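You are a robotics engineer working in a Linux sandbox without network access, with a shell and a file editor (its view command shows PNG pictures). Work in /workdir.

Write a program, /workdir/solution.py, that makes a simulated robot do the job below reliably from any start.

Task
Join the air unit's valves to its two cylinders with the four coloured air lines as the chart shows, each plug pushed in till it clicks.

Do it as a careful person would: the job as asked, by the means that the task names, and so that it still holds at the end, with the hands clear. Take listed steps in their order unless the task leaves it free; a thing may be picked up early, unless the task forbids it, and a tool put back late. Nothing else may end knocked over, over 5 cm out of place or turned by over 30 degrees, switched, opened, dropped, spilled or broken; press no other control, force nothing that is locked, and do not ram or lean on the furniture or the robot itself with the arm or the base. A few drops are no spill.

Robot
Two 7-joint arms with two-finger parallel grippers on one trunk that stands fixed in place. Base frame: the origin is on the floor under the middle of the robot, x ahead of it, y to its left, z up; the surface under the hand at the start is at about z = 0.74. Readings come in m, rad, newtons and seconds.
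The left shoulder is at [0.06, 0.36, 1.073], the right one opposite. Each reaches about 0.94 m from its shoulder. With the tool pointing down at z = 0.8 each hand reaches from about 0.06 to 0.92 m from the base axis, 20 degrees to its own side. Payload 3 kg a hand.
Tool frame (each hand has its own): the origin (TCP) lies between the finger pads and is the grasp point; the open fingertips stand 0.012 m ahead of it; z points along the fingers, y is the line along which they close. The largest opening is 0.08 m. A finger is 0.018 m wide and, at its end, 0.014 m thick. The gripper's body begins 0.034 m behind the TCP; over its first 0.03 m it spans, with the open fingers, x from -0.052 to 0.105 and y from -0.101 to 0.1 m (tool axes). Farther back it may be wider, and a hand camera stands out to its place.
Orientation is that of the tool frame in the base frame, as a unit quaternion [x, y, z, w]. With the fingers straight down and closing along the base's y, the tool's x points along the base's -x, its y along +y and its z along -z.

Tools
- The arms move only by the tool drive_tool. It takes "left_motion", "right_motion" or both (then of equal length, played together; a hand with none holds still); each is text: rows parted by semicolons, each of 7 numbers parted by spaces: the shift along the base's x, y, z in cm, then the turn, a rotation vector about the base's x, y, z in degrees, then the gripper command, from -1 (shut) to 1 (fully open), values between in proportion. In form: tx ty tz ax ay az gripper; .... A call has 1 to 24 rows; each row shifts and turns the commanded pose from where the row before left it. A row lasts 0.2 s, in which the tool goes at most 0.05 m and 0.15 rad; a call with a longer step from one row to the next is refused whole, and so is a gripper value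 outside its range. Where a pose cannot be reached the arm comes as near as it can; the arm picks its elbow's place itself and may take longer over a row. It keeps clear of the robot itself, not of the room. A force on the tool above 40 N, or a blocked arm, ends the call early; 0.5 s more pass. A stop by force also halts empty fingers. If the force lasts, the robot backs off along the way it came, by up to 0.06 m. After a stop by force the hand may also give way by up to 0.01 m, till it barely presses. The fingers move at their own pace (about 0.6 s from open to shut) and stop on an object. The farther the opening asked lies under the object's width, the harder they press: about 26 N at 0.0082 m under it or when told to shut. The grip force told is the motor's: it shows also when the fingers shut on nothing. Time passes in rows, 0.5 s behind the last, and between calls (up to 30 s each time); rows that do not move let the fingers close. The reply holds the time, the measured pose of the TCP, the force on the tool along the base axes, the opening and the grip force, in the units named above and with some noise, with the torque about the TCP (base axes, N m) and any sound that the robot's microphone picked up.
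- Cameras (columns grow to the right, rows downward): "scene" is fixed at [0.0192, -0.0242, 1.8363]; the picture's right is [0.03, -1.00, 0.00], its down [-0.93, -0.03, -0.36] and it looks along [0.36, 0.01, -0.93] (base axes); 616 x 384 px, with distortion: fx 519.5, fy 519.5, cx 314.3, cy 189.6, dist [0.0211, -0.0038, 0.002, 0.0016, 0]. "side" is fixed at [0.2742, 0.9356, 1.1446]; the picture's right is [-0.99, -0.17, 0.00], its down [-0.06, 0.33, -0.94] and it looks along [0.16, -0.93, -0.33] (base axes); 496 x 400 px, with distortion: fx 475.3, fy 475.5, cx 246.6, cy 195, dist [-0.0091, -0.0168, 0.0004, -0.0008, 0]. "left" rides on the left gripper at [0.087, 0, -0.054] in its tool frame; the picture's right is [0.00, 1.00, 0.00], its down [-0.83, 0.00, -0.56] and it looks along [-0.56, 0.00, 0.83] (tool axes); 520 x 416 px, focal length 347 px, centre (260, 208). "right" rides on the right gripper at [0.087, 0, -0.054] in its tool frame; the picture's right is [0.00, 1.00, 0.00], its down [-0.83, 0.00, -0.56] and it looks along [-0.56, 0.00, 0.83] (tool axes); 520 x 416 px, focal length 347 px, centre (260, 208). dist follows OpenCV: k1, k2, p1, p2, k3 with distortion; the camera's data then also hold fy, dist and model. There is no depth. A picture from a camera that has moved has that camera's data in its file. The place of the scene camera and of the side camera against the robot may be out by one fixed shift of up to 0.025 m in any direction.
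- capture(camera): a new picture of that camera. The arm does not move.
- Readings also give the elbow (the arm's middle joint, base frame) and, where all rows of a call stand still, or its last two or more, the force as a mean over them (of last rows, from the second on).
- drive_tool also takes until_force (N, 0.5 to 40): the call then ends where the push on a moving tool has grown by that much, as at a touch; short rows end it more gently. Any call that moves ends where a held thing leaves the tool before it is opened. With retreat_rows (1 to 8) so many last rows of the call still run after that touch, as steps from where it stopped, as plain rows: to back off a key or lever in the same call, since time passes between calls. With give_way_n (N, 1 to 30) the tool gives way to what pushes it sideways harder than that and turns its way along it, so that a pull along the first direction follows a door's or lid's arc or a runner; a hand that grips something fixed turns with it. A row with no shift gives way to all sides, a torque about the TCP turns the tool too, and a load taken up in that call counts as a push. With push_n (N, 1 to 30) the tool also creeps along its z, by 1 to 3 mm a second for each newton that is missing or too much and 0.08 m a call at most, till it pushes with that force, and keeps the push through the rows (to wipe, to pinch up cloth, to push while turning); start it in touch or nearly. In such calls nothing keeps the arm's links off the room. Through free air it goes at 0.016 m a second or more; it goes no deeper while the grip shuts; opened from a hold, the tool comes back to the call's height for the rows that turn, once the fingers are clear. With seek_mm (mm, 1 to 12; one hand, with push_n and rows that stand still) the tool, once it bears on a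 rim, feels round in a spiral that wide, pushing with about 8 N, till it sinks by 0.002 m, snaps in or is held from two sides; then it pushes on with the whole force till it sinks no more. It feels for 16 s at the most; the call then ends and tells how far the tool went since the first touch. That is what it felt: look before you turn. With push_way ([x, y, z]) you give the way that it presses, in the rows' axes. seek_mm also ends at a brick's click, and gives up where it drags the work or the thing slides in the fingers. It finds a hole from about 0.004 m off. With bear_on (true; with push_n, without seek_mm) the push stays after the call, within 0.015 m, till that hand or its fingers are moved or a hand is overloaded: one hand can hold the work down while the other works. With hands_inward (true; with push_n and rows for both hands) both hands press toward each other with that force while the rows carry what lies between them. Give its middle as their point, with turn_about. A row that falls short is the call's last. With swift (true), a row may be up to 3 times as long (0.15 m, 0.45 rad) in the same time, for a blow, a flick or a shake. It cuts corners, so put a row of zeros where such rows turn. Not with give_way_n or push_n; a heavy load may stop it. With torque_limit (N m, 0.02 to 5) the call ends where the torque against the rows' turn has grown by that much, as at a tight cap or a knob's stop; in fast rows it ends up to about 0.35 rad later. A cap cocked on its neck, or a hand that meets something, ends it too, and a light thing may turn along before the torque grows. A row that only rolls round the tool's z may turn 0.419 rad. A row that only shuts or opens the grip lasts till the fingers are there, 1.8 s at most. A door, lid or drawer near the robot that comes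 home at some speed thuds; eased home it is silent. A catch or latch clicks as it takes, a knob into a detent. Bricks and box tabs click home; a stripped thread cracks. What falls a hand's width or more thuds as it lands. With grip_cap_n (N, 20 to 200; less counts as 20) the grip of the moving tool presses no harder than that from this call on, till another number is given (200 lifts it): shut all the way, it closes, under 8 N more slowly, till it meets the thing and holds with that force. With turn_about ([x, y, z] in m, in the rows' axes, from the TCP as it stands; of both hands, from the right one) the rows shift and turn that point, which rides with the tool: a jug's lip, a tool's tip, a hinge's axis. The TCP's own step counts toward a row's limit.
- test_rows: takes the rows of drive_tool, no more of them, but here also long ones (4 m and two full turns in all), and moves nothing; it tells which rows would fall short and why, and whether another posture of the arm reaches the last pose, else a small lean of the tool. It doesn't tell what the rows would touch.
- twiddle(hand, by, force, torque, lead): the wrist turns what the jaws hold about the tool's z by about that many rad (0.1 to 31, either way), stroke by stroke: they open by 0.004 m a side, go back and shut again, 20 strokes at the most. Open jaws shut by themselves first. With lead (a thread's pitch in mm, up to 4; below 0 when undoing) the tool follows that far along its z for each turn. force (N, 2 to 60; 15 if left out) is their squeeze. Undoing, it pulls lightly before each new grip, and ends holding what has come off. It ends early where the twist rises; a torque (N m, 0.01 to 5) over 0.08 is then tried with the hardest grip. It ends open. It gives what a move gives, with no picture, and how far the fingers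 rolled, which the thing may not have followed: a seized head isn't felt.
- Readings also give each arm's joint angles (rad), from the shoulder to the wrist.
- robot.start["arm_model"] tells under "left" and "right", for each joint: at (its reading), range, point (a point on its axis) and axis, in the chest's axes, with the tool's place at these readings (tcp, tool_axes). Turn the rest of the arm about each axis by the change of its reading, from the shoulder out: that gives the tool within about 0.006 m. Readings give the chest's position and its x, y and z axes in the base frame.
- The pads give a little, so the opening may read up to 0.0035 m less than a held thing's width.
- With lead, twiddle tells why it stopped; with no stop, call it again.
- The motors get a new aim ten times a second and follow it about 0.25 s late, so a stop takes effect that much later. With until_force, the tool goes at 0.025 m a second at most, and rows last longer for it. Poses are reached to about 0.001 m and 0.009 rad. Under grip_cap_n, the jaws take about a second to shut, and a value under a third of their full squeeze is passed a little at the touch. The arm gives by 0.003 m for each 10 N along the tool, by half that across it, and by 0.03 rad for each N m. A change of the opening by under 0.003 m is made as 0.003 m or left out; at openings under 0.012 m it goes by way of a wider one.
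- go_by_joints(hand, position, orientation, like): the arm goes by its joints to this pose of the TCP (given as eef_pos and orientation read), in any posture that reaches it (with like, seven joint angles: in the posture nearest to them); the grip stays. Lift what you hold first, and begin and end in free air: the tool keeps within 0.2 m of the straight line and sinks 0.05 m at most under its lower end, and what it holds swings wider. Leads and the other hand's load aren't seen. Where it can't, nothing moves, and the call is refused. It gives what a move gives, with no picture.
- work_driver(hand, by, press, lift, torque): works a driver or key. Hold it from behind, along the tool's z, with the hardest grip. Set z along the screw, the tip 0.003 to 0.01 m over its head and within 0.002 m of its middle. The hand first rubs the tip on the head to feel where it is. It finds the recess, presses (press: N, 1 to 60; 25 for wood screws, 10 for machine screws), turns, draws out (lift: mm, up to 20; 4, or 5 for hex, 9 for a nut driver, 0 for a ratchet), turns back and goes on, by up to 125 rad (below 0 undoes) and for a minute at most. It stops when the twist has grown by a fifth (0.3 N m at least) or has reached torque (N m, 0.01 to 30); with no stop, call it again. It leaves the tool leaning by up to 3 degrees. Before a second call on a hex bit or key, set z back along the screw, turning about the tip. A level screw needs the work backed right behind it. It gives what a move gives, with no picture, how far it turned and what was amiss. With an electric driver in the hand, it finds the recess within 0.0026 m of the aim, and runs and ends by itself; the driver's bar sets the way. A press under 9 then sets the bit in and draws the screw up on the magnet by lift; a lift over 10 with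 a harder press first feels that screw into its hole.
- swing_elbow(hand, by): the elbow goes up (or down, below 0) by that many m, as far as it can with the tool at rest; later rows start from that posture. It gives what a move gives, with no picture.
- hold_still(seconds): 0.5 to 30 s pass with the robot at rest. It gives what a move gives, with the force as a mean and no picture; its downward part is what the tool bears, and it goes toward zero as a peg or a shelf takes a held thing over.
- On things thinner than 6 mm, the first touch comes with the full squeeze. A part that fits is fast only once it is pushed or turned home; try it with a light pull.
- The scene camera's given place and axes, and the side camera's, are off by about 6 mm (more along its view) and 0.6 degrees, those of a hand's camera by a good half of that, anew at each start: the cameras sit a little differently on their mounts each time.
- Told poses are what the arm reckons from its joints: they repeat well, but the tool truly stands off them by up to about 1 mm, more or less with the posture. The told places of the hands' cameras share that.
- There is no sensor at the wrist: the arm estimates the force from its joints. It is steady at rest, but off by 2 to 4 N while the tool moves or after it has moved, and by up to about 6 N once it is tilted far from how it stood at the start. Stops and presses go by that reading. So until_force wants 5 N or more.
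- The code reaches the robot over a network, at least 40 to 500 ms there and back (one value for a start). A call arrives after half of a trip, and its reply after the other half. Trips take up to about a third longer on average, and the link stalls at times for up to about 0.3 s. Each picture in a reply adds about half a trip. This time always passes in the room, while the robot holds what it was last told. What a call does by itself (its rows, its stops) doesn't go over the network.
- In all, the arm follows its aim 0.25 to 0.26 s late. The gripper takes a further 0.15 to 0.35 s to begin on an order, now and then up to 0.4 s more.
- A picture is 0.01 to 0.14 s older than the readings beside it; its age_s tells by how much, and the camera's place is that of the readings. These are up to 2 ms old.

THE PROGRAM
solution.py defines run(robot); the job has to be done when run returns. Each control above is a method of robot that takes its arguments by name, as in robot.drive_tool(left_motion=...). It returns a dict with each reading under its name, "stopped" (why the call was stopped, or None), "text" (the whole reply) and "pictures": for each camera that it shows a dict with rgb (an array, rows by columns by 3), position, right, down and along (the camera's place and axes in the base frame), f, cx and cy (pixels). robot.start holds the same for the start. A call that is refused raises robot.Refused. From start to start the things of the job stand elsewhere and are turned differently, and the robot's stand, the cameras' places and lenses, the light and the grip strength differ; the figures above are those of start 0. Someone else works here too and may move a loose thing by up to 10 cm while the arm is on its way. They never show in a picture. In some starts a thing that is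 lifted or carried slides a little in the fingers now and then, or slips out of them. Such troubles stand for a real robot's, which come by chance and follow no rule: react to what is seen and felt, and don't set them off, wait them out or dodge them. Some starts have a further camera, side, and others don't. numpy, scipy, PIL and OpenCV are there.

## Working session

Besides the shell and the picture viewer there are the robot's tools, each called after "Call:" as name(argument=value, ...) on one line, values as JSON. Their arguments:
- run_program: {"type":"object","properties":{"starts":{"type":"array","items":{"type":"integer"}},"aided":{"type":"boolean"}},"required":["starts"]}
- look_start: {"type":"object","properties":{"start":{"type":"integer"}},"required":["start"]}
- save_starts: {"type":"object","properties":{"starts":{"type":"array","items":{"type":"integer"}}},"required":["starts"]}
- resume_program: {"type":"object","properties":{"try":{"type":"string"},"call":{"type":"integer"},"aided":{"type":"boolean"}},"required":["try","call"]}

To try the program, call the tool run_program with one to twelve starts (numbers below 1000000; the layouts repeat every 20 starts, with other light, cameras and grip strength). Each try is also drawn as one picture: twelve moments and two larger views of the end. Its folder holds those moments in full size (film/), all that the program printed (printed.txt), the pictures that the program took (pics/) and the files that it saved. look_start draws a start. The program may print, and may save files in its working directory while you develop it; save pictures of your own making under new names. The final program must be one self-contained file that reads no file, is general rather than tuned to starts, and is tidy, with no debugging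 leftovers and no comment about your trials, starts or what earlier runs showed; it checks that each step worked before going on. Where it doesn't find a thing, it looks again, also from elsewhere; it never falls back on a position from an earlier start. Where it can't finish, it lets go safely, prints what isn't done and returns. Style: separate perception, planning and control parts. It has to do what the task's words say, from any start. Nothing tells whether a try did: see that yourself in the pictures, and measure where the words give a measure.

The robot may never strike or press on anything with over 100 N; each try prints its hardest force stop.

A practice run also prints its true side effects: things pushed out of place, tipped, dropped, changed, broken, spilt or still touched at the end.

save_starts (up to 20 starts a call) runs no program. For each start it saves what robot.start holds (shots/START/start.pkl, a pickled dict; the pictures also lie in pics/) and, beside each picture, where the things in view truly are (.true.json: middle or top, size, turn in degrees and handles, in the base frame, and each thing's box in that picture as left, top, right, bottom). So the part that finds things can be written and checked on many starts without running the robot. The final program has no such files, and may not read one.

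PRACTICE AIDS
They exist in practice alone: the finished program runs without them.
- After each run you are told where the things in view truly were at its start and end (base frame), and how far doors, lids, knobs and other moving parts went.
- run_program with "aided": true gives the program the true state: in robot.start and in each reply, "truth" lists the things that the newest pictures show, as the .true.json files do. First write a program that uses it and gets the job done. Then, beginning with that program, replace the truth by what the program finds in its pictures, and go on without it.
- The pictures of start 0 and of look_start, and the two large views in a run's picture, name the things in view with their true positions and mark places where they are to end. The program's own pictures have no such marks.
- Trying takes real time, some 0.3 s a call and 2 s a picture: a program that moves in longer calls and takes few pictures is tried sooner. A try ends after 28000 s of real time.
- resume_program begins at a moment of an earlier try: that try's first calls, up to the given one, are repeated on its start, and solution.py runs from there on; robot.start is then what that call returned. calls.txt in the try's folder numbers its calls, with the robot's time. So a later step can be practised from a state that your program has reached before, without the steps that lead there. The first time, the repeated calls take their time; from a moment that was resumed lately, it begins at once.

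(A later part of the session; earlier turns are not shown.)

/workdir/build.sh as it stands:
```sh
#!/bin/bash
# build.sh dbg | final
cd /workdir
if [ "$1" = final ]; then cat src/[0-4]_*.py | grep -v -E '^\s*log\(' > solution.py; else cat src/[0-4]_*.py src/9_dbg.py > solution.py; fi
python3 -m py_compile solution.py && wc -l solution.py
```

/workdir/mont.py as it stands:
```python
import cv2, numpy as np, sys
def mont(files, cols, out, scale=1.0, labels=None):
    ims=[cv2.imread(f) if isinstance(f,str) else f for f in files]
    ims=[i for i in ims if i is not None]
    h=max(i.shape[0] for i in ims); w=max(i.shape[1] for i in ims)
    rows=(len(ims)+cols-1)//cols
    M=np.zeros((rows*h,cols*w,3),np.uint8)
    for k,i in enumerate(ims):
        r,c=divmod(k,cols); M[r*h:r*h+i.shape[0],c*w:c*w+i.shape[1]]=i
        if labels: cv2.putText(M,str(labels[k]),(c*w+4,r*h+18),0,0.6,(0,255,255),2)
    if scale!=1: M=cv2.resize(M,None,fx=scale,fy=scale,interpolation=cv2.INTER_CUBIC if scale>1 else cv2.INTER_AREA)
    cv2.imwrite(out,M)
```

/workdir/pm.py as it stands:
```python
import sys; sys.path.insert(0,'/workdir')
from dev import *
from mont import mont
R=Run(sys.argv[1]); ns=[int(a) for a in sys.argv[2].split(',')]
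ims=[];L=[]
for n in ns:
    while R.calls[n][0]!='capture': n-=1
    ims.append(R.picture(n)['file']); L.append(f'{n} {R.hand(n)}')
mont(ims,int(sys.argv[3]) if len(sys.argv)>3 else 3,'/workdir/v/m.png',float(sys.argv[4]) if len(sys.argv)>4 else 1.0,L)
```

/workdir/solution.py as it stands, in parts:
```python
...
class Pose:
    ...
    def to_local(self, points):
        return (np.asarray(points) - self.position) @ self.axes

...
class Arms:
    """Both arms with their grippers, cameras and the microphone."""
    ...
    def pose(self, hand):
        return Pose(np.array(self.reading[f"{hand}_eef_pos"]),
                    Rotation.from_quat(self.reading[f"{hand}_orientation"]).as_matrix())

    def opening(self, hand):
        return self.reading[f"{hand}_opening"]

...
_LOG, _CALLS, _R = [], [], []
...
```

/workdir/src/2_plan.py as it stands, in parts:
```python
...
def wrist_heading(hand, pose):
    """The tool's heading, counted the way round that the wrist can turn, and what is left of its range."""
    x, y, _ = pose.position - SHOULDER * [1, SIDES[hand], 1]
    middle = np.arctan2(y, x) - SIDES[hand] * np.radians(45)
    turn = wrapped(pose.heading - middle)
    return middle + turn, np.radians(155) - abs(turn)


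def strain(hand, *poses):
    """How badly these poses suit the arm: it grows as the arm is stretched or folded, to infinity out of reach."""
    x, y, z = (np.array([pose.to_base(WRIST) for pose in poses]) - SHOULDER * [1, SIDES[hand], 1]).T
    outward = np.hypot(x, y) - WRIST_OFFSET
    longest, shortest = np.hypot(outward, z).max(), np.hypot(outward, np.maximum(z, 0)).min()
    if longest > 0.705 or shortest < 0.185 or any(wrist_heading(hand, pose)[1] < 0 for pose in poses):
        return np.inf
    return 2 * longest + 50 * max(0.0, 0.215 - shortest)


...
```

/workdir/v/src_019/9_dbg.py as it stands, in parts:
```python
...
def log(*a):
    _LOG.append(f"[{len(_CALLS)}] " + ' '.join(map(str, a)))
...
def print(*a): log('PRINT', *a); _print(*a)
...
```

```bash
cd /workdir && python3 - <<'E'
import pickle,numpy as np
for s,i,h in ((220,142,'right'),(238,158,'left'),(238,172,'left'),(252,90,'left')):
    C=pickle.load(open(f'runs/022_start{s}/log.pkl','rb'))['calls']
    print('==',s)
    for k in range(i-5,i):
        n,a,o=C[k]
        if n=='capture': continue
        print(k+1,n,{x:(y if not isinstance(y,str) else len(y.split(';'))) for x,y in a.items()},np.round(o[h+'_eef_pos'],3),np.round(o[h+'_joint angles'],2))
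        print('     ',[l[:260] for l in o['text'].splitlines() if 'reach' in l])
print(C[0][2].keys())
E
sed -n '/^\[13[0-9]\] ends/,/^\[315\]/p' runs/022_start238/log.txt | grep -v '] gap' | cut -c1-220; grep -B4 '^\[90\]' runs/022_start252/log.txt | cut -c1-200;  grep -B8 -A4 '^\[142\]' runs/022_start220/log.txt | cut -c1-200; python3 -c "
import pickle;s=pickle.load(open('shots/0/start.pkl','rb'));print([ (j['range']) for j in s['arm_model']['left']['joints']] if 'joints' in s['arm_model']['left'] else s['arm_model']['left'])"
```

```text
== 220
138 drive_tool {'left_motion': 12, 'right_motion': 12} [ 0.303 -0.29   1.13 ] [-2.18  1.12  2.66  2.67 -0.38  1.59  0.74]
      []
141 swing_elbow {'hand': 1, 'by': 0.2} [ 0.303 -0.29   1.13 ] [-2.18  1.12  2.66  2.67 -0.38  1.59  0.74]
      ['left hand out of reach, approached as far as the arm can: row 1']
142 drive_tool {'right_motion': 13, 'left_motion': 13} [ 0.301 -0.227  0.921] [-1.96  0.81  2.28  3.04 -0.86  0.91  2.08]
      ['right hand out of reach, approached as far as the arm can: row 9 (row 9: joint 4, 7 at its end (1 is at the shoulder); short by 0.025 m and 0.105 rad)']
== 238
154 drive_tool {'left_motion': 7, 'right_motion': 7} [0.304 0.4   1.098] [ 0.56 -1.   -0.54  2.66 -0.38  1.65  0.32]
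      []
157 drive_tool {'left_motion': 24, 'right_motion': 24} [0.261 0.266 0.971] [ 1.47 -1.72 -1.04  3.03 -1.09  1.85 -0.38]
      ['left hand out of reach, approached as far as the arm can: row 15 (row 15: joint 2, 4 at its end (1 is at the shoulder); short by 0.007 m and 0.07 rad)']
158 drive_tool {'left_motion': 7, 'right_motion': 7} [0.26  0.262 0.968] [ 1.49 -1.72 -1.06  3.03 -1.1   1.84 -0.42]
      ["left hand out of reach, approached as far as the arm can: row 1 (row 1: the arm would meet the robot's body; short by 0.007 m and 0.052 rad)"]
== 238
168 drive_tool {'left_motion': 7, 'right_motion': 7} [0.304 0.4   1.098] [ 0.48 -0.96 -0.48  2.67 -0.33  1.63  0.26]
      []
171 drive_tool {'left_motion': 15, 'right_motion': 15} [0.244 0.109 0.811] [ 2.7  -0.11 -1.93  2.95 -0.58  0.18 -0.26]
      []
172 drive_tool {'left_motion': 4} [0.244 0.109 0.811] [ 2.7  -0.11 -1.93  2.95 -0.58  0.18 -0.26]
      ["left hand out of reach, approached as far as the arm can: row 1 (row 1: the arm would meet the robot's body; short by 0.018 m and 0.0 rad)"]
== 252
88 drive_tool {'left_motion': 11, 'right_motion': 11} [0.308 0.102 0.845] [ 0.38 -0.03  0.43  2.83 -0.25  0.38  2.09]
      []
90 drive_tool {'left_motion': 5} [0.308 0.102 0.845] [ 0.38 -0.03  0.43  2.83 -0.25  0.38  2.09]
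      ['left hand out of reach, approached as far as the arm can: row 1 (row 1: joint 7 at its end (1 is at the shoulder); short by 0.022 m and 0.0 rad)']
dict_keys(['stopped', 'text', 'taken'])
[138] ends {'red': [], 'yellow': [(0.087, 0.33, -28), (0.109, 0.376, -23)]}
[141] ends {'red': [(-0.222, 0.216, 158)], 'yellow': [(0.088, 0.33, -29), (0.11, 0.376, -23)]}
[141] moves [('red', 'right', False, 0, 1.0), ('red', 'left', False, 0, 1.7), ('yellow', 'left', False, 4, 4.4), ('yellow', 'left', False, 4, 4.8)]
[144] PRINT Setback: from close by, the red plug is not where it can be taken
[153] ends {'red': [], 'yellow': [(0.087, 0.33, -28), (0.109, 0.376, -24)]}
[156] ends {'red': [(-0.232, 0.197, 159)], 'yellow': [(0.087, 0.331, -28), (0.11, 0.376, -24)]}
[156] moves [('red', 'left', False, 0, 1.4), ('red', 'right', False, 0, 1.1), ('yellow', 'left', False, 4, 4.4), ('yellow', 'left', False, 4, 4.8)]
[158] PRINT Setback: the left hand ended 0.183 m short (no stop was told)
[167] ends {'red': [], 'yellow': [(0.086, 0.33, -29), (0.109, 0.376, -23)]}
[170] ends {'red': [(-0.232, 0.197, 159)], 'yellow': [(0.11, 0.375, -23), (0.086, 0.33, -29)]}
[170] moves [('red', 'left', 1, 1.1), ('red', 'left', 1, 1.1), ('red', 'left', 2, 1.3), ('red', 'left', 2, 1.4)]
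[172] PRINT Setback: the left hand ended 0.035 m short (no stop was told)
[182] ends {'red': [], 'yellow': [(0.087, 0.33, -28), (0.11, 0.376, -23)]}
[185] ends {'red': [(-0.232, 0.197, 159)], 'yellow': [(0.088, 0.33, -29), (0.11, 0.376, -23)]}
[185] moves [('red', 'right', False, 0, 1.1), ('red', 'left', False, 0, 1.3), ('red', 'left', 2, 2.1), ('red', 'left', 2, 2.2)]
[188] grasp red moved [-1.5  2. ] skew 0 lean 6 open 0.026 cost 0.0 clear 0.0971
[191] down False [ 0.2 -0.1  0.4]
[195] held (array([-0.3,  0. , -0.9]), 2.0)
[197] touch [-9.8  0.6 -0.7] 0 True
[198] pushed 22 [-9.7  1.5 -0.6] 0
[199]     heard: snap
[199] pushed 30 [ 2.1 -1.2  1.3] 1
[211] ends {'yellow': [(0.087, 0.33, -28), (0.11, 0.375, -23)]}
[211] moves [('yellow', 'left', False, 4, 4.4), ('yellow', 'left', False, 4, 4.8), ('yellow', 'left', False, 7, 5.0), ('yellow', 'left', False, 4, 5.3)]
[213] grasp yellow moved [0.6 0.4] skew 0 lean 6 open 0.026 cost 0.0 clear 0.0504
[216] down False [-0.1  0.2 -0. ]
[224] held (array([-0.3, -0. , -0.5]), 0.0)
[226] touch [-11.5   0.1   0.2] 0 True
[227]     heard: snap
[227] pushed 22 [-0.3  0.8  0.6] 1
[239] ends {'yellow': [(-0.144, -0.205, -81)]}
[239] moves [('yellow', 'left', False, 7, 1.2), ('yellow', 'right', False, 7, 2.6), ('yellow', 'left', False, None, 10.1), ('yellow', 'left', True, None, 10.2)]
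[241] grasp yellow moved [-1.3  1. ] skew 0 lean 6 open 0.026 cost 0.0 clear 0.021
[244] down False [0.1 0.8 0.2]
[247] held (array([-0.6,  0. , -2.3]), 9.5)
[247] PRINT Setback: the yellow plug has slid between the fingers
[265] ends {'yellow': [(-0.125, -0.184, -54)]}
[265] moves [('yellow', 'left', False, 7, 1.7), ('yellow', 'right', False, 7, 2.8), ('yellow', 'right', True, None, 10.2), ('yellow', 'left', False, None, 10.6)]
[267] grasp yellow moved [0.4 0.4] skew 24 lean 6 open 0.035 cost 0.42 clear 0.0205
[270] down False [0.2 0.  0.5]
[273] held (array([-0.6, -0. , -2.6]), 9.5)
[273] PRINT Setback: the yellow plug has slid between the fingers
[291] ends {'yellow': [(-0.115, -0.176, -47)]}
[291] moves [('yellow', 'right', False, 7, 1.7), ('yellow', 'right', 4, 2.3), ('yellow', 'right', 4, 2.6), ('yellow', 'right', 5, 2.6)]
[293] grasp yellow moved [-0.4 -2.6] skew 12 lean 6 open 0.03 cost 0.21 clear 0.007
[296] down False [-0.3 -0.4  0.7]
[299] held (array([-0.2, -0. , -1. ]), 3.0)
[301] touch [-13.4   0.6  -0.3] 0 True
[302]     heard: snap
[302] pushed 22 [-1.2 -2.3  2.3] 1
[315] PRINT All four lines are joined as the chart shows.
[84] gap 5 [0.9]
[87] ends {'red': [(0.021, 0.424, 27), (0.041, 0.385, 27)], 'yellow': [(0.139, 0.287, 22), (0.157, 0.247, 22)], 'blue': [(-0.133, 0.164, 60)]}
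[87] moves [('blue', 'left', False, 1, 0.7), ('blue', 'right', False, 1, 0.9), ('yellow', 'left', False, 4, 6.4), ('yellow', 'right', False, 4, 6.4)]
[89] grasp blue moved [1.7 1.6] skew 0 lean 6 open 0.026 cost 0.0 clear 0.0304
[90] PRINT Setback: the left hand ended 0.066 m short (no stop was told)
[129]     heard: snap
[129] pushed 22 [-1.3 -0.4 -0.5] 1
[137] gap 2 [0.9]
[137] gap 4 [1.4]
[137] gap 5 [2.1]
[137] gap 6 [1.7]
[141] ends {'red': [(0.143, 0.405, -34), (0.167, 0.441, -34)], 'yellow': [(-0.144, -0.196, -75)]}
[141] moves [('yellow', 'right', False, 7, 1.2), ('yellow', 'left', False, 7, 1.2), ('red', 'left', False, 3, 3.9), ('red', 'left', False, 3, 4.4)]
[142] PRINT Setback: the right hand ended 0.079 m short (no stop was told)
[147] gap 1 [0.2]
[147] gap 2 [0.6]
[147] gap 4 [0.3]
[147] gap 5 [1.]
{'at': [0.13823, 0.00035, 0.05463, 2.09928, -0.00052, 1.04249, 0.19216], 'range': [[-2.86234, 2.86234], [-1.72788, 1.72788], [-2.86234, 2.86234], [0.10472, 3.03687], [-2.86234, 2.86234], [-0.57596, 3.12414], [-3.64774, 2.07694]], 'point': [[0.06, 0.36, 0.0], [0.06, 0.36, 0.0], [0.0601, 0.36, 0.316], [0.1411, 0.3442, 0.316], [0.5073, 0.2726, 0.1935], [0.5073, 0.2726, 0.1935], [0.5936, 0.2558, 0.0864]], 'axis': [[0.0, 0.0, -1.0], [0.1378, 0.9905, 0.0], [-0.0003, 0.0, -1.0], [0.1917, 0.9815, 0.0], [-0.8474, 0.1655, 0.5045], [0.192, 0.9814, 0.0004], [0.0005, -0.0005, 1.0]], 'slides': [False, False, False, False, False, False, False], 'tcp': [0.5936, 0.2558, -0.0136], 'tool_axes': [[-1.0, 0.0009, 0.0005], [0.0009, 1.0, 0.0005], [-0.0005, 0.0005, -1.0]]}
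```

```bash
cd /workdir && sed -n '/^\[10[0-9]\] ends/,/^\[141\]/p' runs/022_start238/log.txt | cut -c1-220; grep -E '^\[1(09|10|11|12)\]' runs/022_start238/log.txt | cut -c1-220; python3 pm.py 022_start238 110,112,123,137,140,144 3 1.0; python3 t22.py 021 | tail -12;  python3 t22.py 022 | tail -12
```

```text
[109] gap 1 [0.4]
[109] gap 2 [0.8]
[112] ends {'red': [(0.162, 0.286, 12), (0.172, 0.244, 13)], 'yellow': [(0.083, 0.326, -27), (0.104, 0.366, -28)]}
[112] moves [('red', 'left', False, 3, 4.6), ('red', 'left', False, 0, 4.6), ('red', 'right', False, 0, 5.0), ('red', 'right', False, 3, 5.0)]
```

View /workdir/v/m.png

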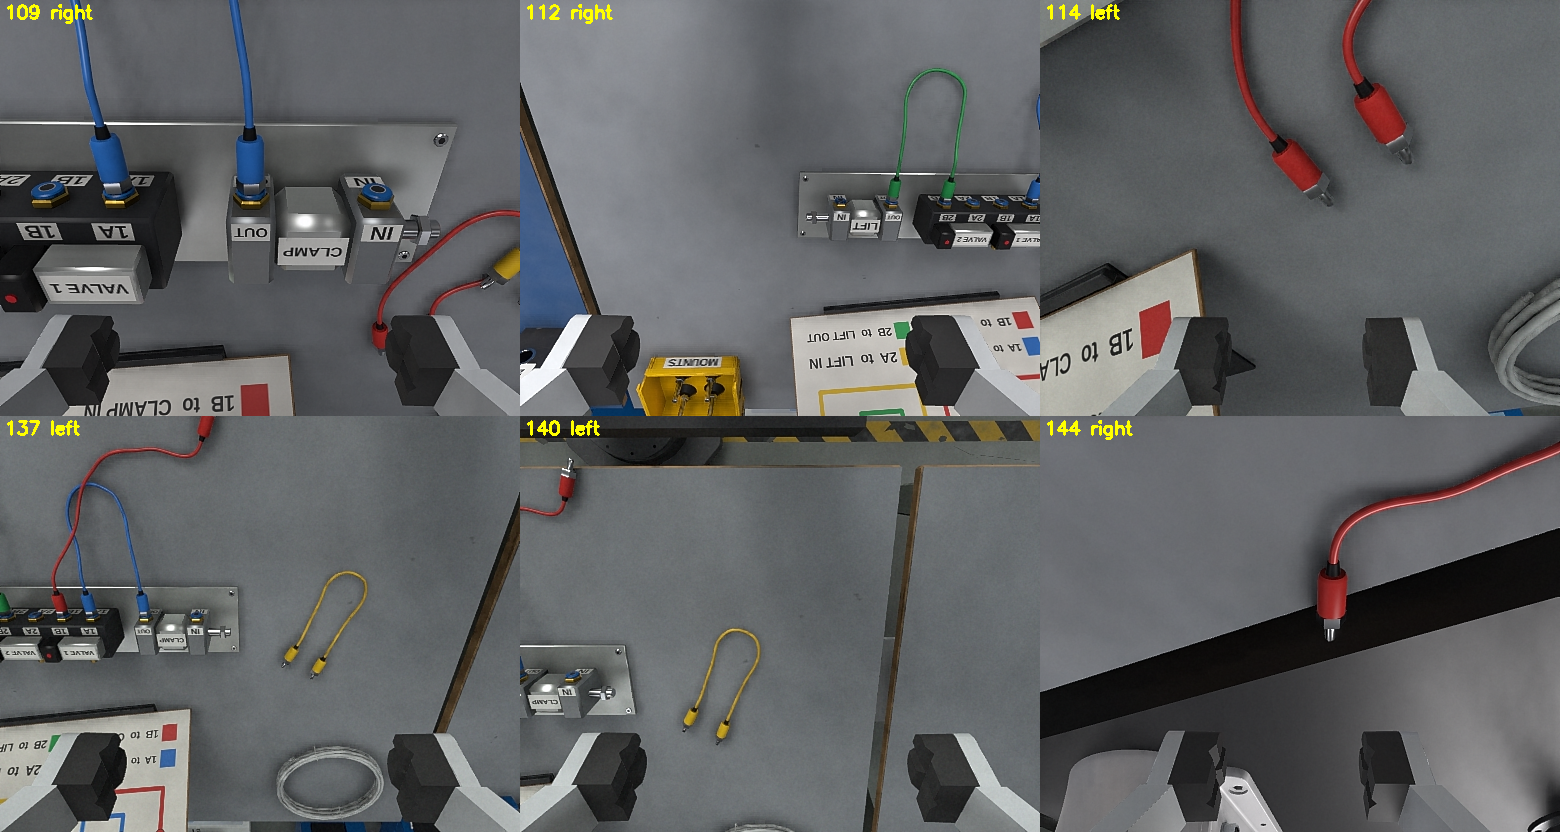

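```bash
cd /workdir && python3 - <<'E'
import pickle,numpy as np,glob,re
for d in sorted(glob.glob('runs/019_*')+glob.glob('runs/021_*')+glob.glob('runs/022_*')):
    C=pickle.load(open(d+'/log.pkl','rb'))['calls']
    L=open(d+'/log.txt').read().splitlines()
    ns=[int(re.match(r'\[(\d+)\]',l).group(1)) for l in L if '] moves' in l]
    out=[]
    for n in ns:
        k=n-1
        while 'left_joint angles' not in C[k][2]: k-=1
        for h in ('left','right'):
            q=np.array(C[k][2][h+'_joint angles'])
            if abs(q[0])>1.2 or abs(q[2])>1.2 or abs(q[4])>0.45: out.append((n,h[0],q.round(1).tolist()))
    sw=[(i+1,c[1]['hand'][0]) for i,c in enumerate(C) if c[0] in('swing_elbow','go_by_joints')]
    reach=[(i+1,re.search(r'(left|right) hand out of reach.*',c[2]['text']).group(0)[:5]+re.sub(r'.*\(row \d+: ','',re.search(r'(left|right) hand out of reach.*',c[2]['text']).group(0))[:28]) for i,c in enumerate(C) if 'out of reach' in c[2]['text'] and c[0]=='drive_tool']
    print(d[5:],'swings',len(sw),out[:2],len(out),reach[:5])
E
```

```text
019_start100 swings 4 [(63, 'r', [-2.5, 1.0, 2.8, 2.7, -0.2, 1.5, 0.5]), (92, 'r', [-2.4, 1.0, 2.8, 2.7, -0.2, 1.5, 0.6])] 3 []
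019_start101 swings 2 [] 0 []
019_start102 swings 1 [] 0 []
019_start106 swings 0 [] 0 []
019_start107 swings 2 [(170, 'l', [-2.6, 0.5, 2.7, 2.4, -0.2, 1.3, 0.2])] 1 []
019_start108 swings 2 [(114, 'r', [-2.4, 0.8, 2.8, 2.6, -0.2, 1.4, 0.6]), (140, 'r', [-2.0, 0.9, 2.6, 2.5, -0.4, 1.5, 0.8])] 4 []
019_start111 swings 1 [(280, 'l', [2.7, 0.7, -2.7, 2.5, 0.3, 1.4, -0.1])] 1 []
019_start113 swings 0 [] 0 []
019_start116 swings 4 [(64, 'r', [-2.3, 0.7, 2.9, 2.5, -0.1, 1.3, 0.7]), (85, 'r', [-2.3, 0.7, 2.8, 2.5, -0.2, 1.4, 0.7])] 2 []
019_start117 swings 1 [] 0 []
019_start118 swings 0 [(157, 'l', [1.2, -1.0, -0.5, 2.6, -0.4, 1.5, 1.0])] 1 []
019_start119 swings 3 [(62, 'r', [-2.7, 0.9, 2.8, 2.6, -0.3, 1.5, 0.2]), (97, 'r', [-2.8, 0.9, 2.8, 2.6, -0.2, 1.4, 0.1])] 4 []
021_start203 swings 1 [] 0 []
021_start204 swings 3 [(62, 'r', [-2.5, 0.6, 2.8, 2.5, -0.1, 1.3, 0.5]), (88, 'r', [-2.1, 0.7, 2.6, 2.4, -0.3, 1.4, 0.7])] 6 []
021_start205 swings 11 [(230, 'r', [1.3, -1.0, -0.6, 2.6, -0.4, 1.5, 1.1]), (345, 'r', [1.3, -1.0, -0.5, 2.6, -0.4, 1.5, 1.1])] 6 []
021_start207 swings 0 [] 0 []
021_start209 swings 1 [] 0 [(140, 'left joint 7 at its end (1 is at ')]
021_start210 swings 0 [] 0 []
021_start211 swings 0 [] 0 []
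021_start212 swings 2 [(159, 'l', [-2.2, 0.9, 2.8, 2.6, -0.2, 1.5, 0.8])] 1 []
021_start214 swings 2 [] 0 []
021_start215 swings 1 [] 0 []
021_start216 swings 1 [] 0 []
021_start217 swings 0 [] 0 []
022_start205 swings 1 [(184, 'l', [2.7, 1.1, -2.8, 2.7, 0.3, 1.5, -0.4])] 1 []
022_start220 swings 8 [(62, 'r', [-2.5, 1.0, 2.8, 2.7, -0.2, 1.5, 0.5]), (90, 'r', [-2.4, 1.0, 2.8, 2.7, -0.2, 1.5, 0.5])] 7 [(142, 'rightjoint 4, 7 at its end (1 is ')]
022_start221 swings 2 [] 0 []
022_start222 swings 1 [] 0 []
022_start226 swings 1 [] 0 [(125, 'rightthe arm is stretched; short ')]
022_start228 swings 2 [(110, 'r', [-2.4, 0.8, 2.8, 2.6, -0.2, 1.4, 0.6]), (136, 'r', [-2.1, 0.9, 2.6, 2.6, -0.4, 1.5, 0.8])] 4 []
022_start233 swings 2 [(62, 'r', [-2.7, 0.9, 2.8, 2.6, -0.3, 1.5, 0.2])] 1 []
022_start238 swings 9 [(211, 'r', [2.8, 1.1, -2.8, 2.7, 0.2, 1.5, -0.2]), (239, 'r', [2.8, 1.0, -2.9, 2.7, 0.2, 1.5, -0.2])] 6 [(157, 'left joint 2, 4 at its end (1 is '), (158, 'left the arm would meet the robot'), (172, 'left the arm would meet the robot'), (174, 'left the arm would meet the robot'), (221, 'left the arm would meet the other')]
022_start239 swings 1 [] 0 []
022_start245 swings 0 [] 0 []
022_start252 swings 3 [(170, 'l', [-2.3, 0.9, 2.9, 2.6, -0.2, 1.4, 0.7])] 1 [(90, 'left joint 7 at its end (1 is at ')]
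022_start254 swings 1 [] 0 []
```

```bash
cd /workdir && python3 - <<'E'
def sub(f,a,b):
    s=open(f).read(); assert s.count(a)==1,(f,a,s.count(a)); open(f,'w').write(s.replace(a,b))
sub('src/2_plan.py','''    """How badly these poses suit the arm: it grows as the arm is stretched or folded, to infinity out of reach."""
''','''    """How badly these poses suit the arm: more as it is stretched, folded or twisted, infinite out of reach."""
''')
sub('src/2_plan.py','''    if longest > 0.705 or shortest < 0.185 or any(wrist_heading(hand, pose)[1] < 0 for pose in poses):
        return np.inf
    return 2 * longest + 50 * max(0.0, 0.215 - shortest)
''','''    turn_left = min(wrist_heading(hand, pose)[1] for pose in poses)
    if longest > 0.705 or shortest < 0.185 or turn_left < 0:
        return np.inf
    return 2 * longest + 50 * max(0.0, 0.215 - shortest) + 6 * max(0.0, 0.3 - turn_left)
''')
E
cat > stress.py <<'E'

_drive = Arms.drive
_rng = None
_drops = [0]
def _sdrive(self, steps, **o):
    global _rng
    if _rng is None: _rng = np.random.default_rng(int(abs(self.robot.start['left_eef_pos'][0] * 1e4 + self.robot.start['pictures']['left']['rgb'].sum())) % 100000)
    j = _R[-1]
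    for hand in j.held:
        if hand in steps and not o and self.opening(hand) > 0.01 and len(steps[hand]) > 6 and _drops[0] < 3 and _rng.random() < 0.16:
            k = int(_rng.integers(3, len(steps[hand])))
            _drive(self, {h: s[:k] for h, s in steps.items()})
            _drops[0] += 1
            log('PRINT FORCED DROP', j.held[hand], j.unit.frame.to_local(self.pose(hand).position).round(3))
            self.asked_opening[hand] = 0.022; _drive(self, {hand: [np.zeros(6)] * 4})
            self.asked_opening[hand] = 0.0; _drive(self, {hand: [np.zeros(6)] * 3})
            return 'forced drop'
    return _drive(self, steps, **o)
Arms.drive = _sdrive
E
./build.sh dbg && cat stress.py >> solution.py && python3 -m py_compile solution.py
```

```text
1486 solution.py
```

Call:
run_program(starts=[20,21,22,23,24,25,26,27,28,29,30,31], aided=true)

```text
start 20: the program ran to its end; ended at 609 s after 278 calls; force stops 0; side effects: none; picture: runs/023_start20/film.png
truly, at the start (base frame, m): blue air line middle [0.473, -0.372, 0.743]; blue tube plug middle [0.556, -0.321, 0.747], turned -71.0 degrees; blue tube plug middle [0.57, -0.362, 0.747], turned -71.0 degrees; red air line middle [0.525, 0.463, 0.743]; red tube plug middle [0.617, 0.428, 0.747], turned -124.0 degrees; red tube plug middle [0.592, 0.392, 0.747], turned -124.0 degrees; yellow air line middle [0.363, 0.3, 0.743]; yellow tube plug middle [0.453, 0.338, 0.747], turned -80.0 degrees; yellow tube plug middle [0.461, 0.295, 0.747], turned -80.0 degrees; green air line middle [0.295, -0.468, 0.743]; green tube plug middle [0.381, -0.423, 0.747], turned -75.0 degrees; green tube plug middle [0.392, -0.465, 0.747], turned -75.0 degrees; air line chart middle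 [0.668, -0.044, 0.875], turned -100.0 degrees
truly, at the end (base frame, m): blue air line middle [0.341, 0.079, 0.761]; blue tube plug middle [0.432, 0.118, 0.782], turned -90.0 degrees; blue tube plug middle [0.432, 0.047, 0.782], turned -90.0 degrees; red air line middle [0.348, 0.097, 0.766]; red tube plug middle [0.432, 0.186, 0.782], turned -90.0 degrees; red tube plug middle [0.431, 0.009, 0.782], turned -90.0 degrees; yellow air line middle [0.347, -0.117, 0.766]; yellow tube plug middle [0.431, -0.029, 0.782], turned -90.0 degrees; yellow tube plug middle [0.431, -0.206, 0.782], turned -90.0 degrees; green air line middle [0.34, -0.102, 0.761]; green tube plug middle [0.431, -0.067, 0.782], turned -90.0 degrees; green tube plug middle [0.431, -0.138, 0.782], turned -90.0 degrees
Setback: the right hand ended 0.001 m short (forced drop)
Setback: the blue plug has slid between the fingers
All four lines are joined as the chart shows.

start 21: the program ran to its end; ended at 633 s after 298 calls; force stops 0; side effects: none; picture: runs/023_start21/film.png
truly, at the start (base frame, m): blue air line middle [0.526, -0.3, 0.743]; blue tube plug middle [0.624, -0.323, 0.747], turned -125.0 degrees; blue tube plug middle [0.599, -0.359, 0.747], turned -125.0 degrees; red air line middle [0.564, 0.349, 0.743]; red tube plug middle [0.658, 0.375, 0.747], turned -88.0 degrees; red tube plug middle [0.66, 0.331, 0.747], turned -88.0 degrees; yellow air line middle [0.38, 0.331, 0.743]; yellow tube plug middle [0.477, 0.34, 0.747], turned -98.0 degrees; yellow tube plug middle [0.471, 0.296, 0.747], turned -98.0 degrees; green air line middle [0.322, -0.455, 0.743]; green tube plug middle [0.403, -0.401, 0.747], turned -69.0 degrees; green tube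 plug middle [0.419, -0.442, 0.747], turned -69.0 degrees; air line chart middle [0.768, 0.031, 0.875], turned -102.0 degrees
truly, at the end (base frame, m): blue air line middle [0.391, 0.074, 0.761]; blue tube plug middle [0.482, 0.118, 0.782], turned -90.0 degrees; blue tube plug middle [0.481, 0.047, 0.782], turned -90.0 degrees; red air line middle [0.397, 0.097, 0.766]; red tube plug middle [0.482, 0.186, 0.782], turned -90.0 degrees; red tube plug middle [0.481, 0.009, 0.782], turned -90.0 degrees; yellow air line middle [0.397, -0.117, 0.766]; yellow tube plug middle [0.481, -0.029, 0.782], turned -90.0 degrees; yellow tube plug middle [0.481, -0.206, 0.782], turned -90.0 degrees; green air line middle [0.39, -0.101, 0.76]; green tube plug middle [0.481, -0.067, 0.782], turned -90.0 degrees; green tube plug middle [0.481, -0.138, 0.782], turned -90.0 degrees
Setback: the right hand ended 0.254 m short (forced drop)
Setback: the right hand ended 0.015 m short (forced drop)
Setback: the left hand ended 0.019 m short (forced drop)
All four lines are joined as the chart shows.

start 22: the program ran to its end; ended at 741 s after 340 calls; force stops 0; side effects: none; picture: runs/023_start22/film.png
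truly, at the start (base frame, m): blue air line middle [0.273, -0.245, 0.743]; blue tube plug middle [0.364, -0.28, 0.747], turned -124.0 degrees; blue tube plug middle [0.34, -0.316, 0.747], turned -124.0 degrees; red air line middle [0.471, 0.348, 0.743]; red tube plug middle [0.569, 0.346, 0.747], turned -104.0 degrees; red tube plug middle [0.558, 0.303, 0.747], turned -104.0 degrees; yellow air line middle [0.375, 0.26, 0.743]; yellow tube plug middle [0.469, 0.234, 0.747], turned -118.0 degrees; yellow tube plug middle [0.449, 0.195, 0.747], turned -118.0 degrees; green air line middle [0.294, -0.447, 0.743]; green tube plug middle [0.384, -0.484, 0.747], turned -126.0 degrees; green tube plug middle [0.358, -0.52, 0.747], turned -126.0 degrees; air line chart middle [0.741, -0.07, 0.875], turned -81.0 degrees
truly, at the end (base frame, m): blue air line middle [0.341, -0.015, 0.76]; blue tube plug middle [0.431, 0.018, 0.782], turned -90.0 degrees; blue tube plug middle [0.431, -0.053, 0.782], turned -90.0 degrees; red air line middle [0.349, -0.002, 0.761]; red tube plug middle [0.431, 0.086, 0.782], turned -90.0 degrees; red tube plug middle [0.431, -0.091, 0.782], turned -90.0 degrees; yellow air line middle [0.348, -0.217, 0.766]; yellow tube plug middle [0.431, -0.129, 0.782], turned -90.0 degrees; yellow tube plug middle [0.431, -0.306, 0.782], turned -90.0 degrees; green air line middle [0.341, -0.197, 0.76]; green tube plug middle [0.431, -0.167, 0.782], turned -90.0 degrees; green tube plug middle [0.431, -0.238, 0.782], turned -90.0 degrees
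Setback: the left hand ended 0.193 m short (forced drop)
Setback: the right hand ended 0.017 m short (forced drop)
Setback: the left hand ended 0.017 m short (forced drop)
Setback: the green plug has slid between the fingers
Setback: the hand met something on its way down to the blue line
All four lines are joined as the chart shows.

start 23: the program ran to its end; ended at 698 s after 337 calls; force stops 0; side effects: none; picture: runs/023_start23/film.png
truly, at the start (base frame, m): blue air line middle [0.601, -0.263, 0.743]; blue tube plug middle [0.692, -0.228, 0.747], turned -82.0 degrees; blue tube plug middle [0.699, -0.271, 0.747], turned -82.0 degrees; red air line middle [0.598, 0.38, 0.743]; red tube plug middle [0.677, 0.439, 0.747], turned -66.0 degrees; red tube plug middle [0.694, 0.399, 0.747], turned -66.0 degrees; yellow air line middle [0.377, 0.24, 0.743]; yellow tube plug middle [0.467, 0.277, 0.747], turned -81.0 degrees; yellow tube plug middle [0.474, 0.234, 0.747], turned -81.0 degrees; green air line middle [0.443, -0.371, 0.743]; green tube plug middle [0.533, -0.335, 0.747], turned -81.0 degrees; green tube plug middle [0.54, -0.378, 0.747], turned -81.0 degrees
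truly, at the end (base frame, m): blue air line middle [0.44, 0.133, 0.762]; blue tube plug middle [0.532, 0.168, 0.782], turned -90.0 degrees; blue tube plug middle [0.532, 0.097, 0.782], turned -90.0 degrees; red air line middle [0.447, 0.147, 0.767]; red tube plug middle [0.532, 0.236, 0.782], turned -90.0 degrees; red tube plug middle [0.532, 0.059, 0.782], turned -90.0 degrees; yellow air line middle [0.448, -0.065, 0.766]; yellow tube plug middle [0.531, 0.021, 0.782], turned -90.0 degrees; yellow tube plug middle [0.531, -0.156, 0.782], turned -90.0 degrees; green air line middle [0.44, -0.052, 0.761]; green tube plug middle [0.531, -0.017, 0.782], turned -90.0 degrees; green tube plug middle [0.531, -0.088, 0.782], turned -90.0 degrees
Setback: the left hand ended 0.001 m short (forced drop)
Setback: the yellow plug has slid between the fingers
Setback: the right hand ended 0.046 m short (forced drop)
Setback: the blue plug has slid between the fingers
Setback: the left hand ended 0.016 m short (forced drop)
All four lines are joined as the chart shows.

start 24: the program ran to its end; ended at 673 s after 274 calls; force stops 0; side effects: none; picture: runs/023_start24/film.png
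truly, at the start (base frame, m): blue air line middle [0.579, -0.239, 0.743]; blue tube plug middle [0.679, -0.234, 0.747], turned -112.0 degrees; blue tube plug middle [0.663, -0.274, 0.747], turned -111.0 degrees; red air line middle [0.608, 0.32, 0.743]; red tube plug middle [0.689, 0.361, 0.747], turned -62.0 degrees; red tube plug middle [0.71, 0.322, 0.747], turned -62.0 degrees; yellow air line middle [0.409, 0.393, 0.743]; yellow tube plug middle [0.501, 0.362, 0.747], turned -122.0 degrees; yellow tube plug middle [0.478, 0.324, 0.747], turned -122.0 degrees; green air line middle [0.44, -0.383, 0.743]; green tube plug middle [0.527, -0.34, 0.747], turned -77.0 degrees; green tube plug middle [0.537, -0.383, 0.747], turned -77.0 degrees; air line chart middle [0.869, 0.026, 0.875], turned -96.0 degrees
truly, at the end (base frame, m): blue air line middle [0.443, 0.117, 0.761]; blue tube plug middle [0.531, 0.168, 0.782], turned -90.0 degrees; blue tube plug middle [0.531, 0.097, 0.782], turned -90.0 degrees; red air line middle [0.448, 0.152, 0.766]; red tube plug middle [0.531, 0.236, 0.782], turned -90.0 degrees; red tube plug middle [0.531, 0.059, 0.782], turned -90.0 degrees; yellow air line middle [0.448, -0.067, 0.766]; yellow tube plug middle [0.531, 0.021, 0.782], turned -90.0 degrees; yellow tube plug middle [0.531, -0.156, 0.782], turned -90.0 degrees; green air line middle [0.441, -0.051, 0.76]; green tube plug middle [0.531, -0.017, 0.782], turned -90.0 degrees; green tube plug middle [0.531, -0.088, 0.782], turned -90.0 degrees
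Setback: the right hand ended 0.184 m short (forced drop)
Setback: the right hand ended 0.273 m short (forced drop)
Setback: the left hand ended 0.133 m short (stopped in row 9 (left hand): the held thing left the tool; the commanded pose is now the measured one)
All four lines are joined as the chart shows.

start 25: the program ran to its end; ended at 510 s after 231 calls; force stops 0; side effects: none; picture: runs/023_start25/film.png
truly, at the start (base frame, m): blue air line middle [0.509, -0.15, 0.746]; blue tube plug middle [0.605, -0.125, 0.747], turned -93.0 degrees; blue tube plug middle [0.603, -0.169, 0.747], turned -93.0 degrees; red air line middle [0.414, 0.501, 0.743]; red tube plug middle [0.496, 0.555, 0.747], turned -69.0 degrees; red tube plug middle [0.511, 0.514, 0.747], turned -69.0 degrees; yellow air line middle [0.312, 0.431, 0.743]; yellow tube plug middle [0.409, 0.442, 0.747], turned -96.0 degrees; yellow tube plug middle [0.404, 0.398, 0.747], turned -96.0 degrees; green air line middle [0.501, -0.325, 0.743]; green tube plug middle [0.579, -0.266, 0.747], turned -66.0 degrees; green tube plug middle [0.597, -0.306, 0.747], turned -66.0 degrees; air line chart middle [0.742, 0.122, 0.875], turned -93.0 degrees
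truly, at the end (base frame, m): blue air line middle [0.341, 0.177, 0.761]; blue tube plug middle [0.431, 0.218, 0.782], turned -90.0 degrees; blue tube plug middle [0.431, 0.147, 0.782], turned -90.0 degrees; red air line middle [0.347, 0.198, 0.766]; red tube plug middle [0.431, 0.286, 0.782], turned -90.0 degrees; red tube plug middle [0.431, 0.109, 0.782], turned -90.0 degrees; yellow air line middle [0.348, -0.016, 0.765]; yellow tube plug middle [0.431, 0.071, 0.782], turned -90.0 degrees; yellow tube plug middle [0.431, -0.106, 0.782], turned -90.0 degrees; green air line middle [0.34, 0.0, 0.76]; green tube plug middle [0.431, 0.033, 0.782], turned -90.0 degrees; green tube plug middle [0.431, -0.038, 0.781], turned -89.0 degrees
Setback: the left hand ended 0.599 m short (forced drop)
All four lines are joined as the chart shows.

start 26: the program ran to its end; ended at 901 s after 415 calls; force stops 0; side effects: none; picture: runs/023_start26/film.png
truly, at the start (base frame, m): blue air line middle [0.454, -0.204, 0.743]; blue tube plug middle [0.548, -0.229, 0.747], turned -118.0 degrees; blue tube plug middle [0.528, -0.268, 0.747], turned -118.0 degrees; red air line middle [0.515, 0.421, 0.743]; red tube plug middle [0.578, 0.495, 0.747], turned -53.0 degrees; red tube plug middle [0.605, 0.46, 0.747], turned -53.0 degrees; yellow air line middle [0.665, 0.351, 0.743]; yellow tube plug middle [0.763, 0.35, 0.747], turned -103.0 degrees; yellow tube plug middle [0.753, 0.307, 0.747], turned -103.0 degrees; green air line middle [0.622, -0.291, 0.743]; green tube plug middle [0.716, -0.267, 0.747], turned -89.0 degrees; green tube plug middle [0.717, -0.31, 0.747], turned -89.0 degrees; air line chart middle [0.876, -0.005, 0.875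], turned -98.0 degrees
truly, at the end (base frame, m): blue air line middle [0.491, 0.13, 0.761]; blue tube plug middle [0.582, 0.168, 0.782], turned -90.0 degrees; blue tube plug middle [0.582, 0.097, 0.782], turned -90.0 degrees; red air line middle [0.498, 0.149, 0.765]; red tube plug middle [0.582, 0.236, 0.782], turned -90.0 degrees; red tube plug middle [0.581, 0.059, 0.782], turned -90.0 degrees; yellow air line middle [0.735, 0.234, 0.753]; yellow tube plug middle [0.87, 0.194, 0.751], turned -86.0 degrees; yellow tube plug middle [0.714, 0.155, 0.747], turned -156.0 degrees; green air line middle [0.49, -0.05, 0.762]; green tube plug middle [0.581, -0.017, 0.782], turned -90.0 degrees; green tube plug middle [0.581, -0.089, 0.782], turned -89.0 degrees
Setback: the left hand ended 0.082 m short (forced drop)
Setback: the green plug has slid between the fingers
Setback: the left hand ended 0.182 m short (forced drop)
Setback: the hand met something on its way down to the red line
Setback: the hand met something on its way down to the red line
Setback: the left hand ended 0.017 m short (forced drop)
Setback: from close by, the red plug is not where it can be taken
Setback: the fingers are 0.0000 m apart, which is not a tube's width
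Not done: the yellow plug is not in 2A; the yellow plug is not in LIFT IN

start 27: the program ran to its end; ended at 739 s after 361 calls; force stops 0; side effects: none; picture: runs/023_start27/film.png
truly, at the start (base frame, m): blue air line middle [0.485, -0.19, 0.743]; blue tube plug middle [0.58, -0.21, 0.747], turned -115.0 degrees; blue tube plug middle [0.562, -0.25, 0.747], turned -115.0 degrees; red air line middle [0.628, 0.495, 0.743]; red tube plug middle [0.726, 0.498, 0.747], turned -102.0 degrees; red tube plug middle [0.717, 0.454, 0.747], turned -102.0 degrees; yellow air line middle [0.611, 0.367, 0.743]; yellow tube plug middle [0.693, 0.403, 0.747], turned -64.0 degrees; yellow tube plug middle [0.712, 0.364, 0.747], turned -64.0 degrees; green air line middle [0.632, -0.362, 0.743]; green tube plug middle [0.696, -0.288, 0.747], turned -54.0 degrees; green tube plug middle [0.722, -0.324, 0.747], turned -54.0 degrees
truly, at the end (base frame, m): blue air line middle [0.49, 0.184, 0.761]; blue tube plug middle [0.582, 0.218, 0.782], turned -90.0 degrees; blue tube plug middle [0.582, 0.147, 0.782], turned -90.0 degrees; red air line middle [0.498, 0.194, 0.766]; red tube plug middle [0.582, 0.286, 0.782], turned -90.0 degrees; red tube plug middle [0.582, 0.109, 0.782], turned -90.0 degrees; yellow air line middle [0.498, -0.011, 0.766]; yellow tube plug middle [0.581, 0.071, 0.782], turned -90.0 degrees; yellow tube plug middle [0.581, -0.106, 0.782], turned -90.0 degrees; green air line middle [0.49, -0.001, 0.761]; green tube plug middle [0.581, 0.033, 0.782], turned -90.0 degrees; green tube plug middle [0.581, -0.038, 0.782], turned -90.0 degrees
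Setback: the right hand ended 0.159 m short (forced drop)
Setback: the left hand ended 0.079 m short (stopped in row 5 (left hand): the held thing left the tool; the commanded pose is now the measured one)
Setback: the right hand ended 0.236 m short (forced drop)
Setback: the left hand ended 0.001 m short (forced drop)
Setback: the blue plug has slid between the fingers
Setback: the red plug has slid between the fingers
All four lines are joined as the chart shows.

start 28: the program ran to its end; ended at 715 s after 279 calls; force stops 0; side effects: none; picture: runs/023_start28/film.png
truly, at the start (base frame, m): blue air line middle [0.314, -0.205, 0.743]; blue tube plug middle [0.41, -0.222, 0.747], turned -113.0 degrees; blue tube plug middle [0.392, -0.262, 0.747], turned -113.0 degrees; red air line middle [0.498, 0.465, 0.743]; red tube plug middle [0.595, 0.479, 0.747], turned -95.0 degrees; red tube plug middle [0.591, 0.435, 0.747], turned -95.0 degrees; yellow air line middle [0.554, 0.358, 0.743]; yellow tube plug middle [0.652, 0.361, 0.747], turned -101.0 degrees; yellow tube plug middle [0.644, 0.318, 0.747], turned -101.0 degrees; green air line middle [0.406, -0.357, 0.743]; green tube plug middle [0.503, -0.369, 0.747], turned -110.0 degrees; green tube plug middle [0.487, -0.411, 0.747], turned -110.0 degrees; air line chart middle [0.771, -0.076, 0.875], turned -89.0 degrees
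truly, at the end (base frame, m): blue air line middle [0.391, 0.129, 0.76]; blue tube plug middle [0.482, 0.168, 0.782], turned -90.0 degrees; blue tube plug middle [0.482, 0.097, 0.782], turned -90.0 degrees; red air line middle [0.398, 0.147, 0.765]; red tube plug middle [0.482, 0.236, 0.782], turned -90.0 degrees; red tube plug middle [0.482, 0.059, 0.782], turned -90.0 degrees; yellow air line middle [0.397, -0.067, 0.766]; yellow tube plug middle [0.481, 0.021, 0.782], turned -90.0 degrees; yellow tube plug middle [0.481, -0.156, 0.782], turned -90.0 degrees; green air line middle [0.39, -0.051, 0.761]; green tube plug middle [0.481, -0.017, 0.782], turned -90.0 degrees; green tube plug middle [0.481, -0.088, 0.782], turned -90.0 degrees
Setback: the right hand ended 0.012 m short (forced drop)
Setback: the left hand ended 0.021 m short (forced drop)
Setback: the right hand ended 0.017 m short (forced drop)
All four lines are joined as the chart shows.

start 29: the program ran to its end; ended at 726 s after 359 calls; force stops 0; side effects: none; picture: runs/023_start29/film.png
truly, at the start (base frame, m): blue air line middle [0.507, -0.405, 0.743]; blue tube plug middle [0.593, -0.376, 0.747], turned -71.0 degrees; blue tube plug middle [0.607, -0.417, 0.747], turned -71.0 degrees; red air line middle [0.569, 0.288, 0.743]; red tube plug middle [0.655, 0.326, 0.747], turned -80.0 degrees; red tube plug middle [0.663, 0.283, 0.747], turned -80.0 degrees; yellow air line middle [0.406, 0.297, 0.743]; yellow tube plug middle [0.504, 0.289, 0.747], turned -108.0 degrees; yellow tube plug middle [0.49, 0.248, 0.747], turned -108.0 degrees; green air line middle [0.379, -0.485, 0.743]; green tube plug middle [0.465, -0.44, 0.747], turned -76.0 degrees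; green tube plug middle [0.476, -0.482, 0.747], turned -76.0 degrees; air line chart middle [0.714, -0.095, 0.875], turned -96.0 degrees; tied tube coil middle [0.9, 0.36, 0.751], turned -160.0 degrees
truly, at the end (base frame, m): blue air line middle [0.393, 0.049, 0.762]; blue tube plug middle [0.482, 0.068, 0.782], turned -90.0 degrees; blue tube plug middle [0.481, -0.003, 0.782], turned -90.0 degrees; red air line middle [0.398, 0.047, 0.768]; red tube plug middle [0.481, 0.136, 0.782], turned -90.0 degrees; red tube plug middle [0.481, -0.041, 0.782], turned -90.0 degrees; yellow air line middle [0.4, -0.167, 0.761]; yellow tube plug middle [0.481, -0.079, 0.782], turned -90.0 degrees; yellow tube plug middle [0.481, -0.256, 0.782], turned -90.0 degrees; green air line middle [0.391, -0.154, 0.76]; green tube plug middle [0.481, -0.117, 0.782], turned -90.0 degrees; green tube plug middle [0.481, -0.188, 0.782], turned -90.0 degrees
Setback: the right hand ended 0.132 m short (forced drop)
Setback: the right hand ended 0.169 m short (forced drop)
Setback: the left hand ended 0.006 m short (forced drop)
Setback: the fingers are 0.0178 m apart, which is not a plug's width
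Setback: the hand met something on its way down to the red line
Setback: the fingers are 0.0178 m apart, which is not a plug's width
All four lines are joined as the chart shows.

start 30: the program ran to its end; ended at 605 s after 293 calls; force stops 0; side effects: none; picture: runs/023_start30/film.png
truly, at the start (base frame, m): blue air line middle [0.472, -0.33, 0.743]; blue tube plug middle [0.568, -0.312, 0.747], turned -93.0 degrees; blue tube plug middle [0.566, -0.356, 0.747], turned -93.0 degrees; red air line middle [0.661, 0.411, 0.743]; red tube plug middle [0.752, 0.375, 0.747], turned -125.0 degrees; red tube plug middle [0.727, 0.339, 0.747], turned -125.0 degrees; yellow air line middle [0.555, 0.361, 0.743]; yellow tube plug middle [0.653, 0.353, 0.747], turned -108.0 degrees; yellow tube plug middle [0.64, 0.311, 0.747], turned -108.0 degrees; green air line middle [0.403, -0.407, 0.743]; green tube plug middle [0.496, -0.378, 0.747], turned -86.0 degrees; green tube plug middle [0.499, -0.422, 0.747], turned -86.0 degrees; air line chart middle [0.803, -0.107, 0.875], turned -91.0 degrees
truly, at the end (base frame, m): blue air line middle [0.491, 0.086, 0.761]; blue tube plug middle [0.582, 0.118, 0.782], turned -90.0 degrees; blue tube plug middle [0.582, 0.047, 0.782], turned -90.0 degrees; red air line middle [0.498, 0.097, 0.766]; red tube plug middle [0.582, 0.186, 0.782], turned -90.0 degrees; red tube plug middle [0.582, 0.009, 0.782], turned -90.0 degrees; yellow air line middle [0.497, -0.118, 0.766]; yellow tube plug middle [0.581, -0.029, 0.782], turned -90.0 degrees; yellow tube plug middle [0.581, -0.206, 0.782], turned -90.0 degrees; green air line middle [0.49, -0.101, 0.761]; green tube plug middle [0.581,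 -0.067, 0.782], turned -90.0 degrees; green tube plug middle [0.581, -0.138, 0.782], turned -90.0 degrees
Setback: the right hand ended 0.128 m short (forced drop)
Setback: the left hand ended 0.041 m short (forced drop)
Setback: the left hand ended 0.101 m short (forced drop)
Setback: the hand met something on its way down to the blue line
All four lines are joined as the chart shows.

start 31: the program ran to its end; ended at 715 s after 337 calls; force stops 0; side effects: none; picture: runs/023_start31/film.png
truly, at the start (base frame, m): blue air line middle [0.588, -0.281, 0.743]; blue tube plug middle [0.665, -0.222, 0.747], turned -65.0 degrees; blue tube plug middle [0.683, -0.262, 0.747], turned -65.0 degrees; red air line middle [0.542, 0.417, 0.743]; red tube plug middle [0.624, 0.471, 0.747], turned -70.0 degrees; red tube plug middle [0.639, 0.429, 0.747], turned -69.0 degrees; yellow air line middle [0.462, 0.372, 0.744]; yellow tube plug middle [0.561, 0.375, 0.747], turned -101.0 degrees; yellow tube plug middle [0.551, 0.329, 0.747], turned -103.0 degrees; green air line middle [0.55, -0.382, 0.743]; green tube plug middle [0.648, -0.38, 0.747], turned -102.0 degrees; green tube plug middle [0.639, -0.423, 0.747], turned -102.0 degrees; air line chart middle [0.804, 0.013, 0.875], turned -87.0 degrees
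truly, at the end (base frame, m): blue air line middle [0.441, 0.132, 0.761]; blue tube plug middle [0.531, 0.168, 0.782], turned -90.0 degrees; blue tube plug middle [0.531, 0.097, 0.782], turned -90.0 degrees; red air line middle [0.447, 0.148, 0.766]; red tube plug middle [0.531, 0.236, 0.782], turned -90.0 degrees; red tube plug middle [0.531, 0.059, 0.782], turned -90.0 degrees; yellow air line middle [0.447, -0.068, 0.766]; yellow tube plug middle [0.531, 0.021, 0.782], turned -90.0 degrees; yellow tube plug middle [0.531, -0.156, 0.782], turned -90.0 degrees; green air line middle [0.44, -0.051, 0.761]; green tube plug middle [0.531, -0.017, 0.782], turned -90.0 degrees; green tube plug middle [0.531, -0.088, 0.782], turned -90.0 degrees
Setback: the right hand ended 0.131 m short (forced drop)
Setback: the right hand ended 0.258 m short (forced drop)
Setback: the right hand ended 0.206 m short (forced drop)
Setback: the hand met something on its way down to the blue line
Setback: the fingers are 0.0183 m apart, which is not a plug's width
Setback: the red plug has slid between the fingers
All four lines are joined as the chart shows.
```

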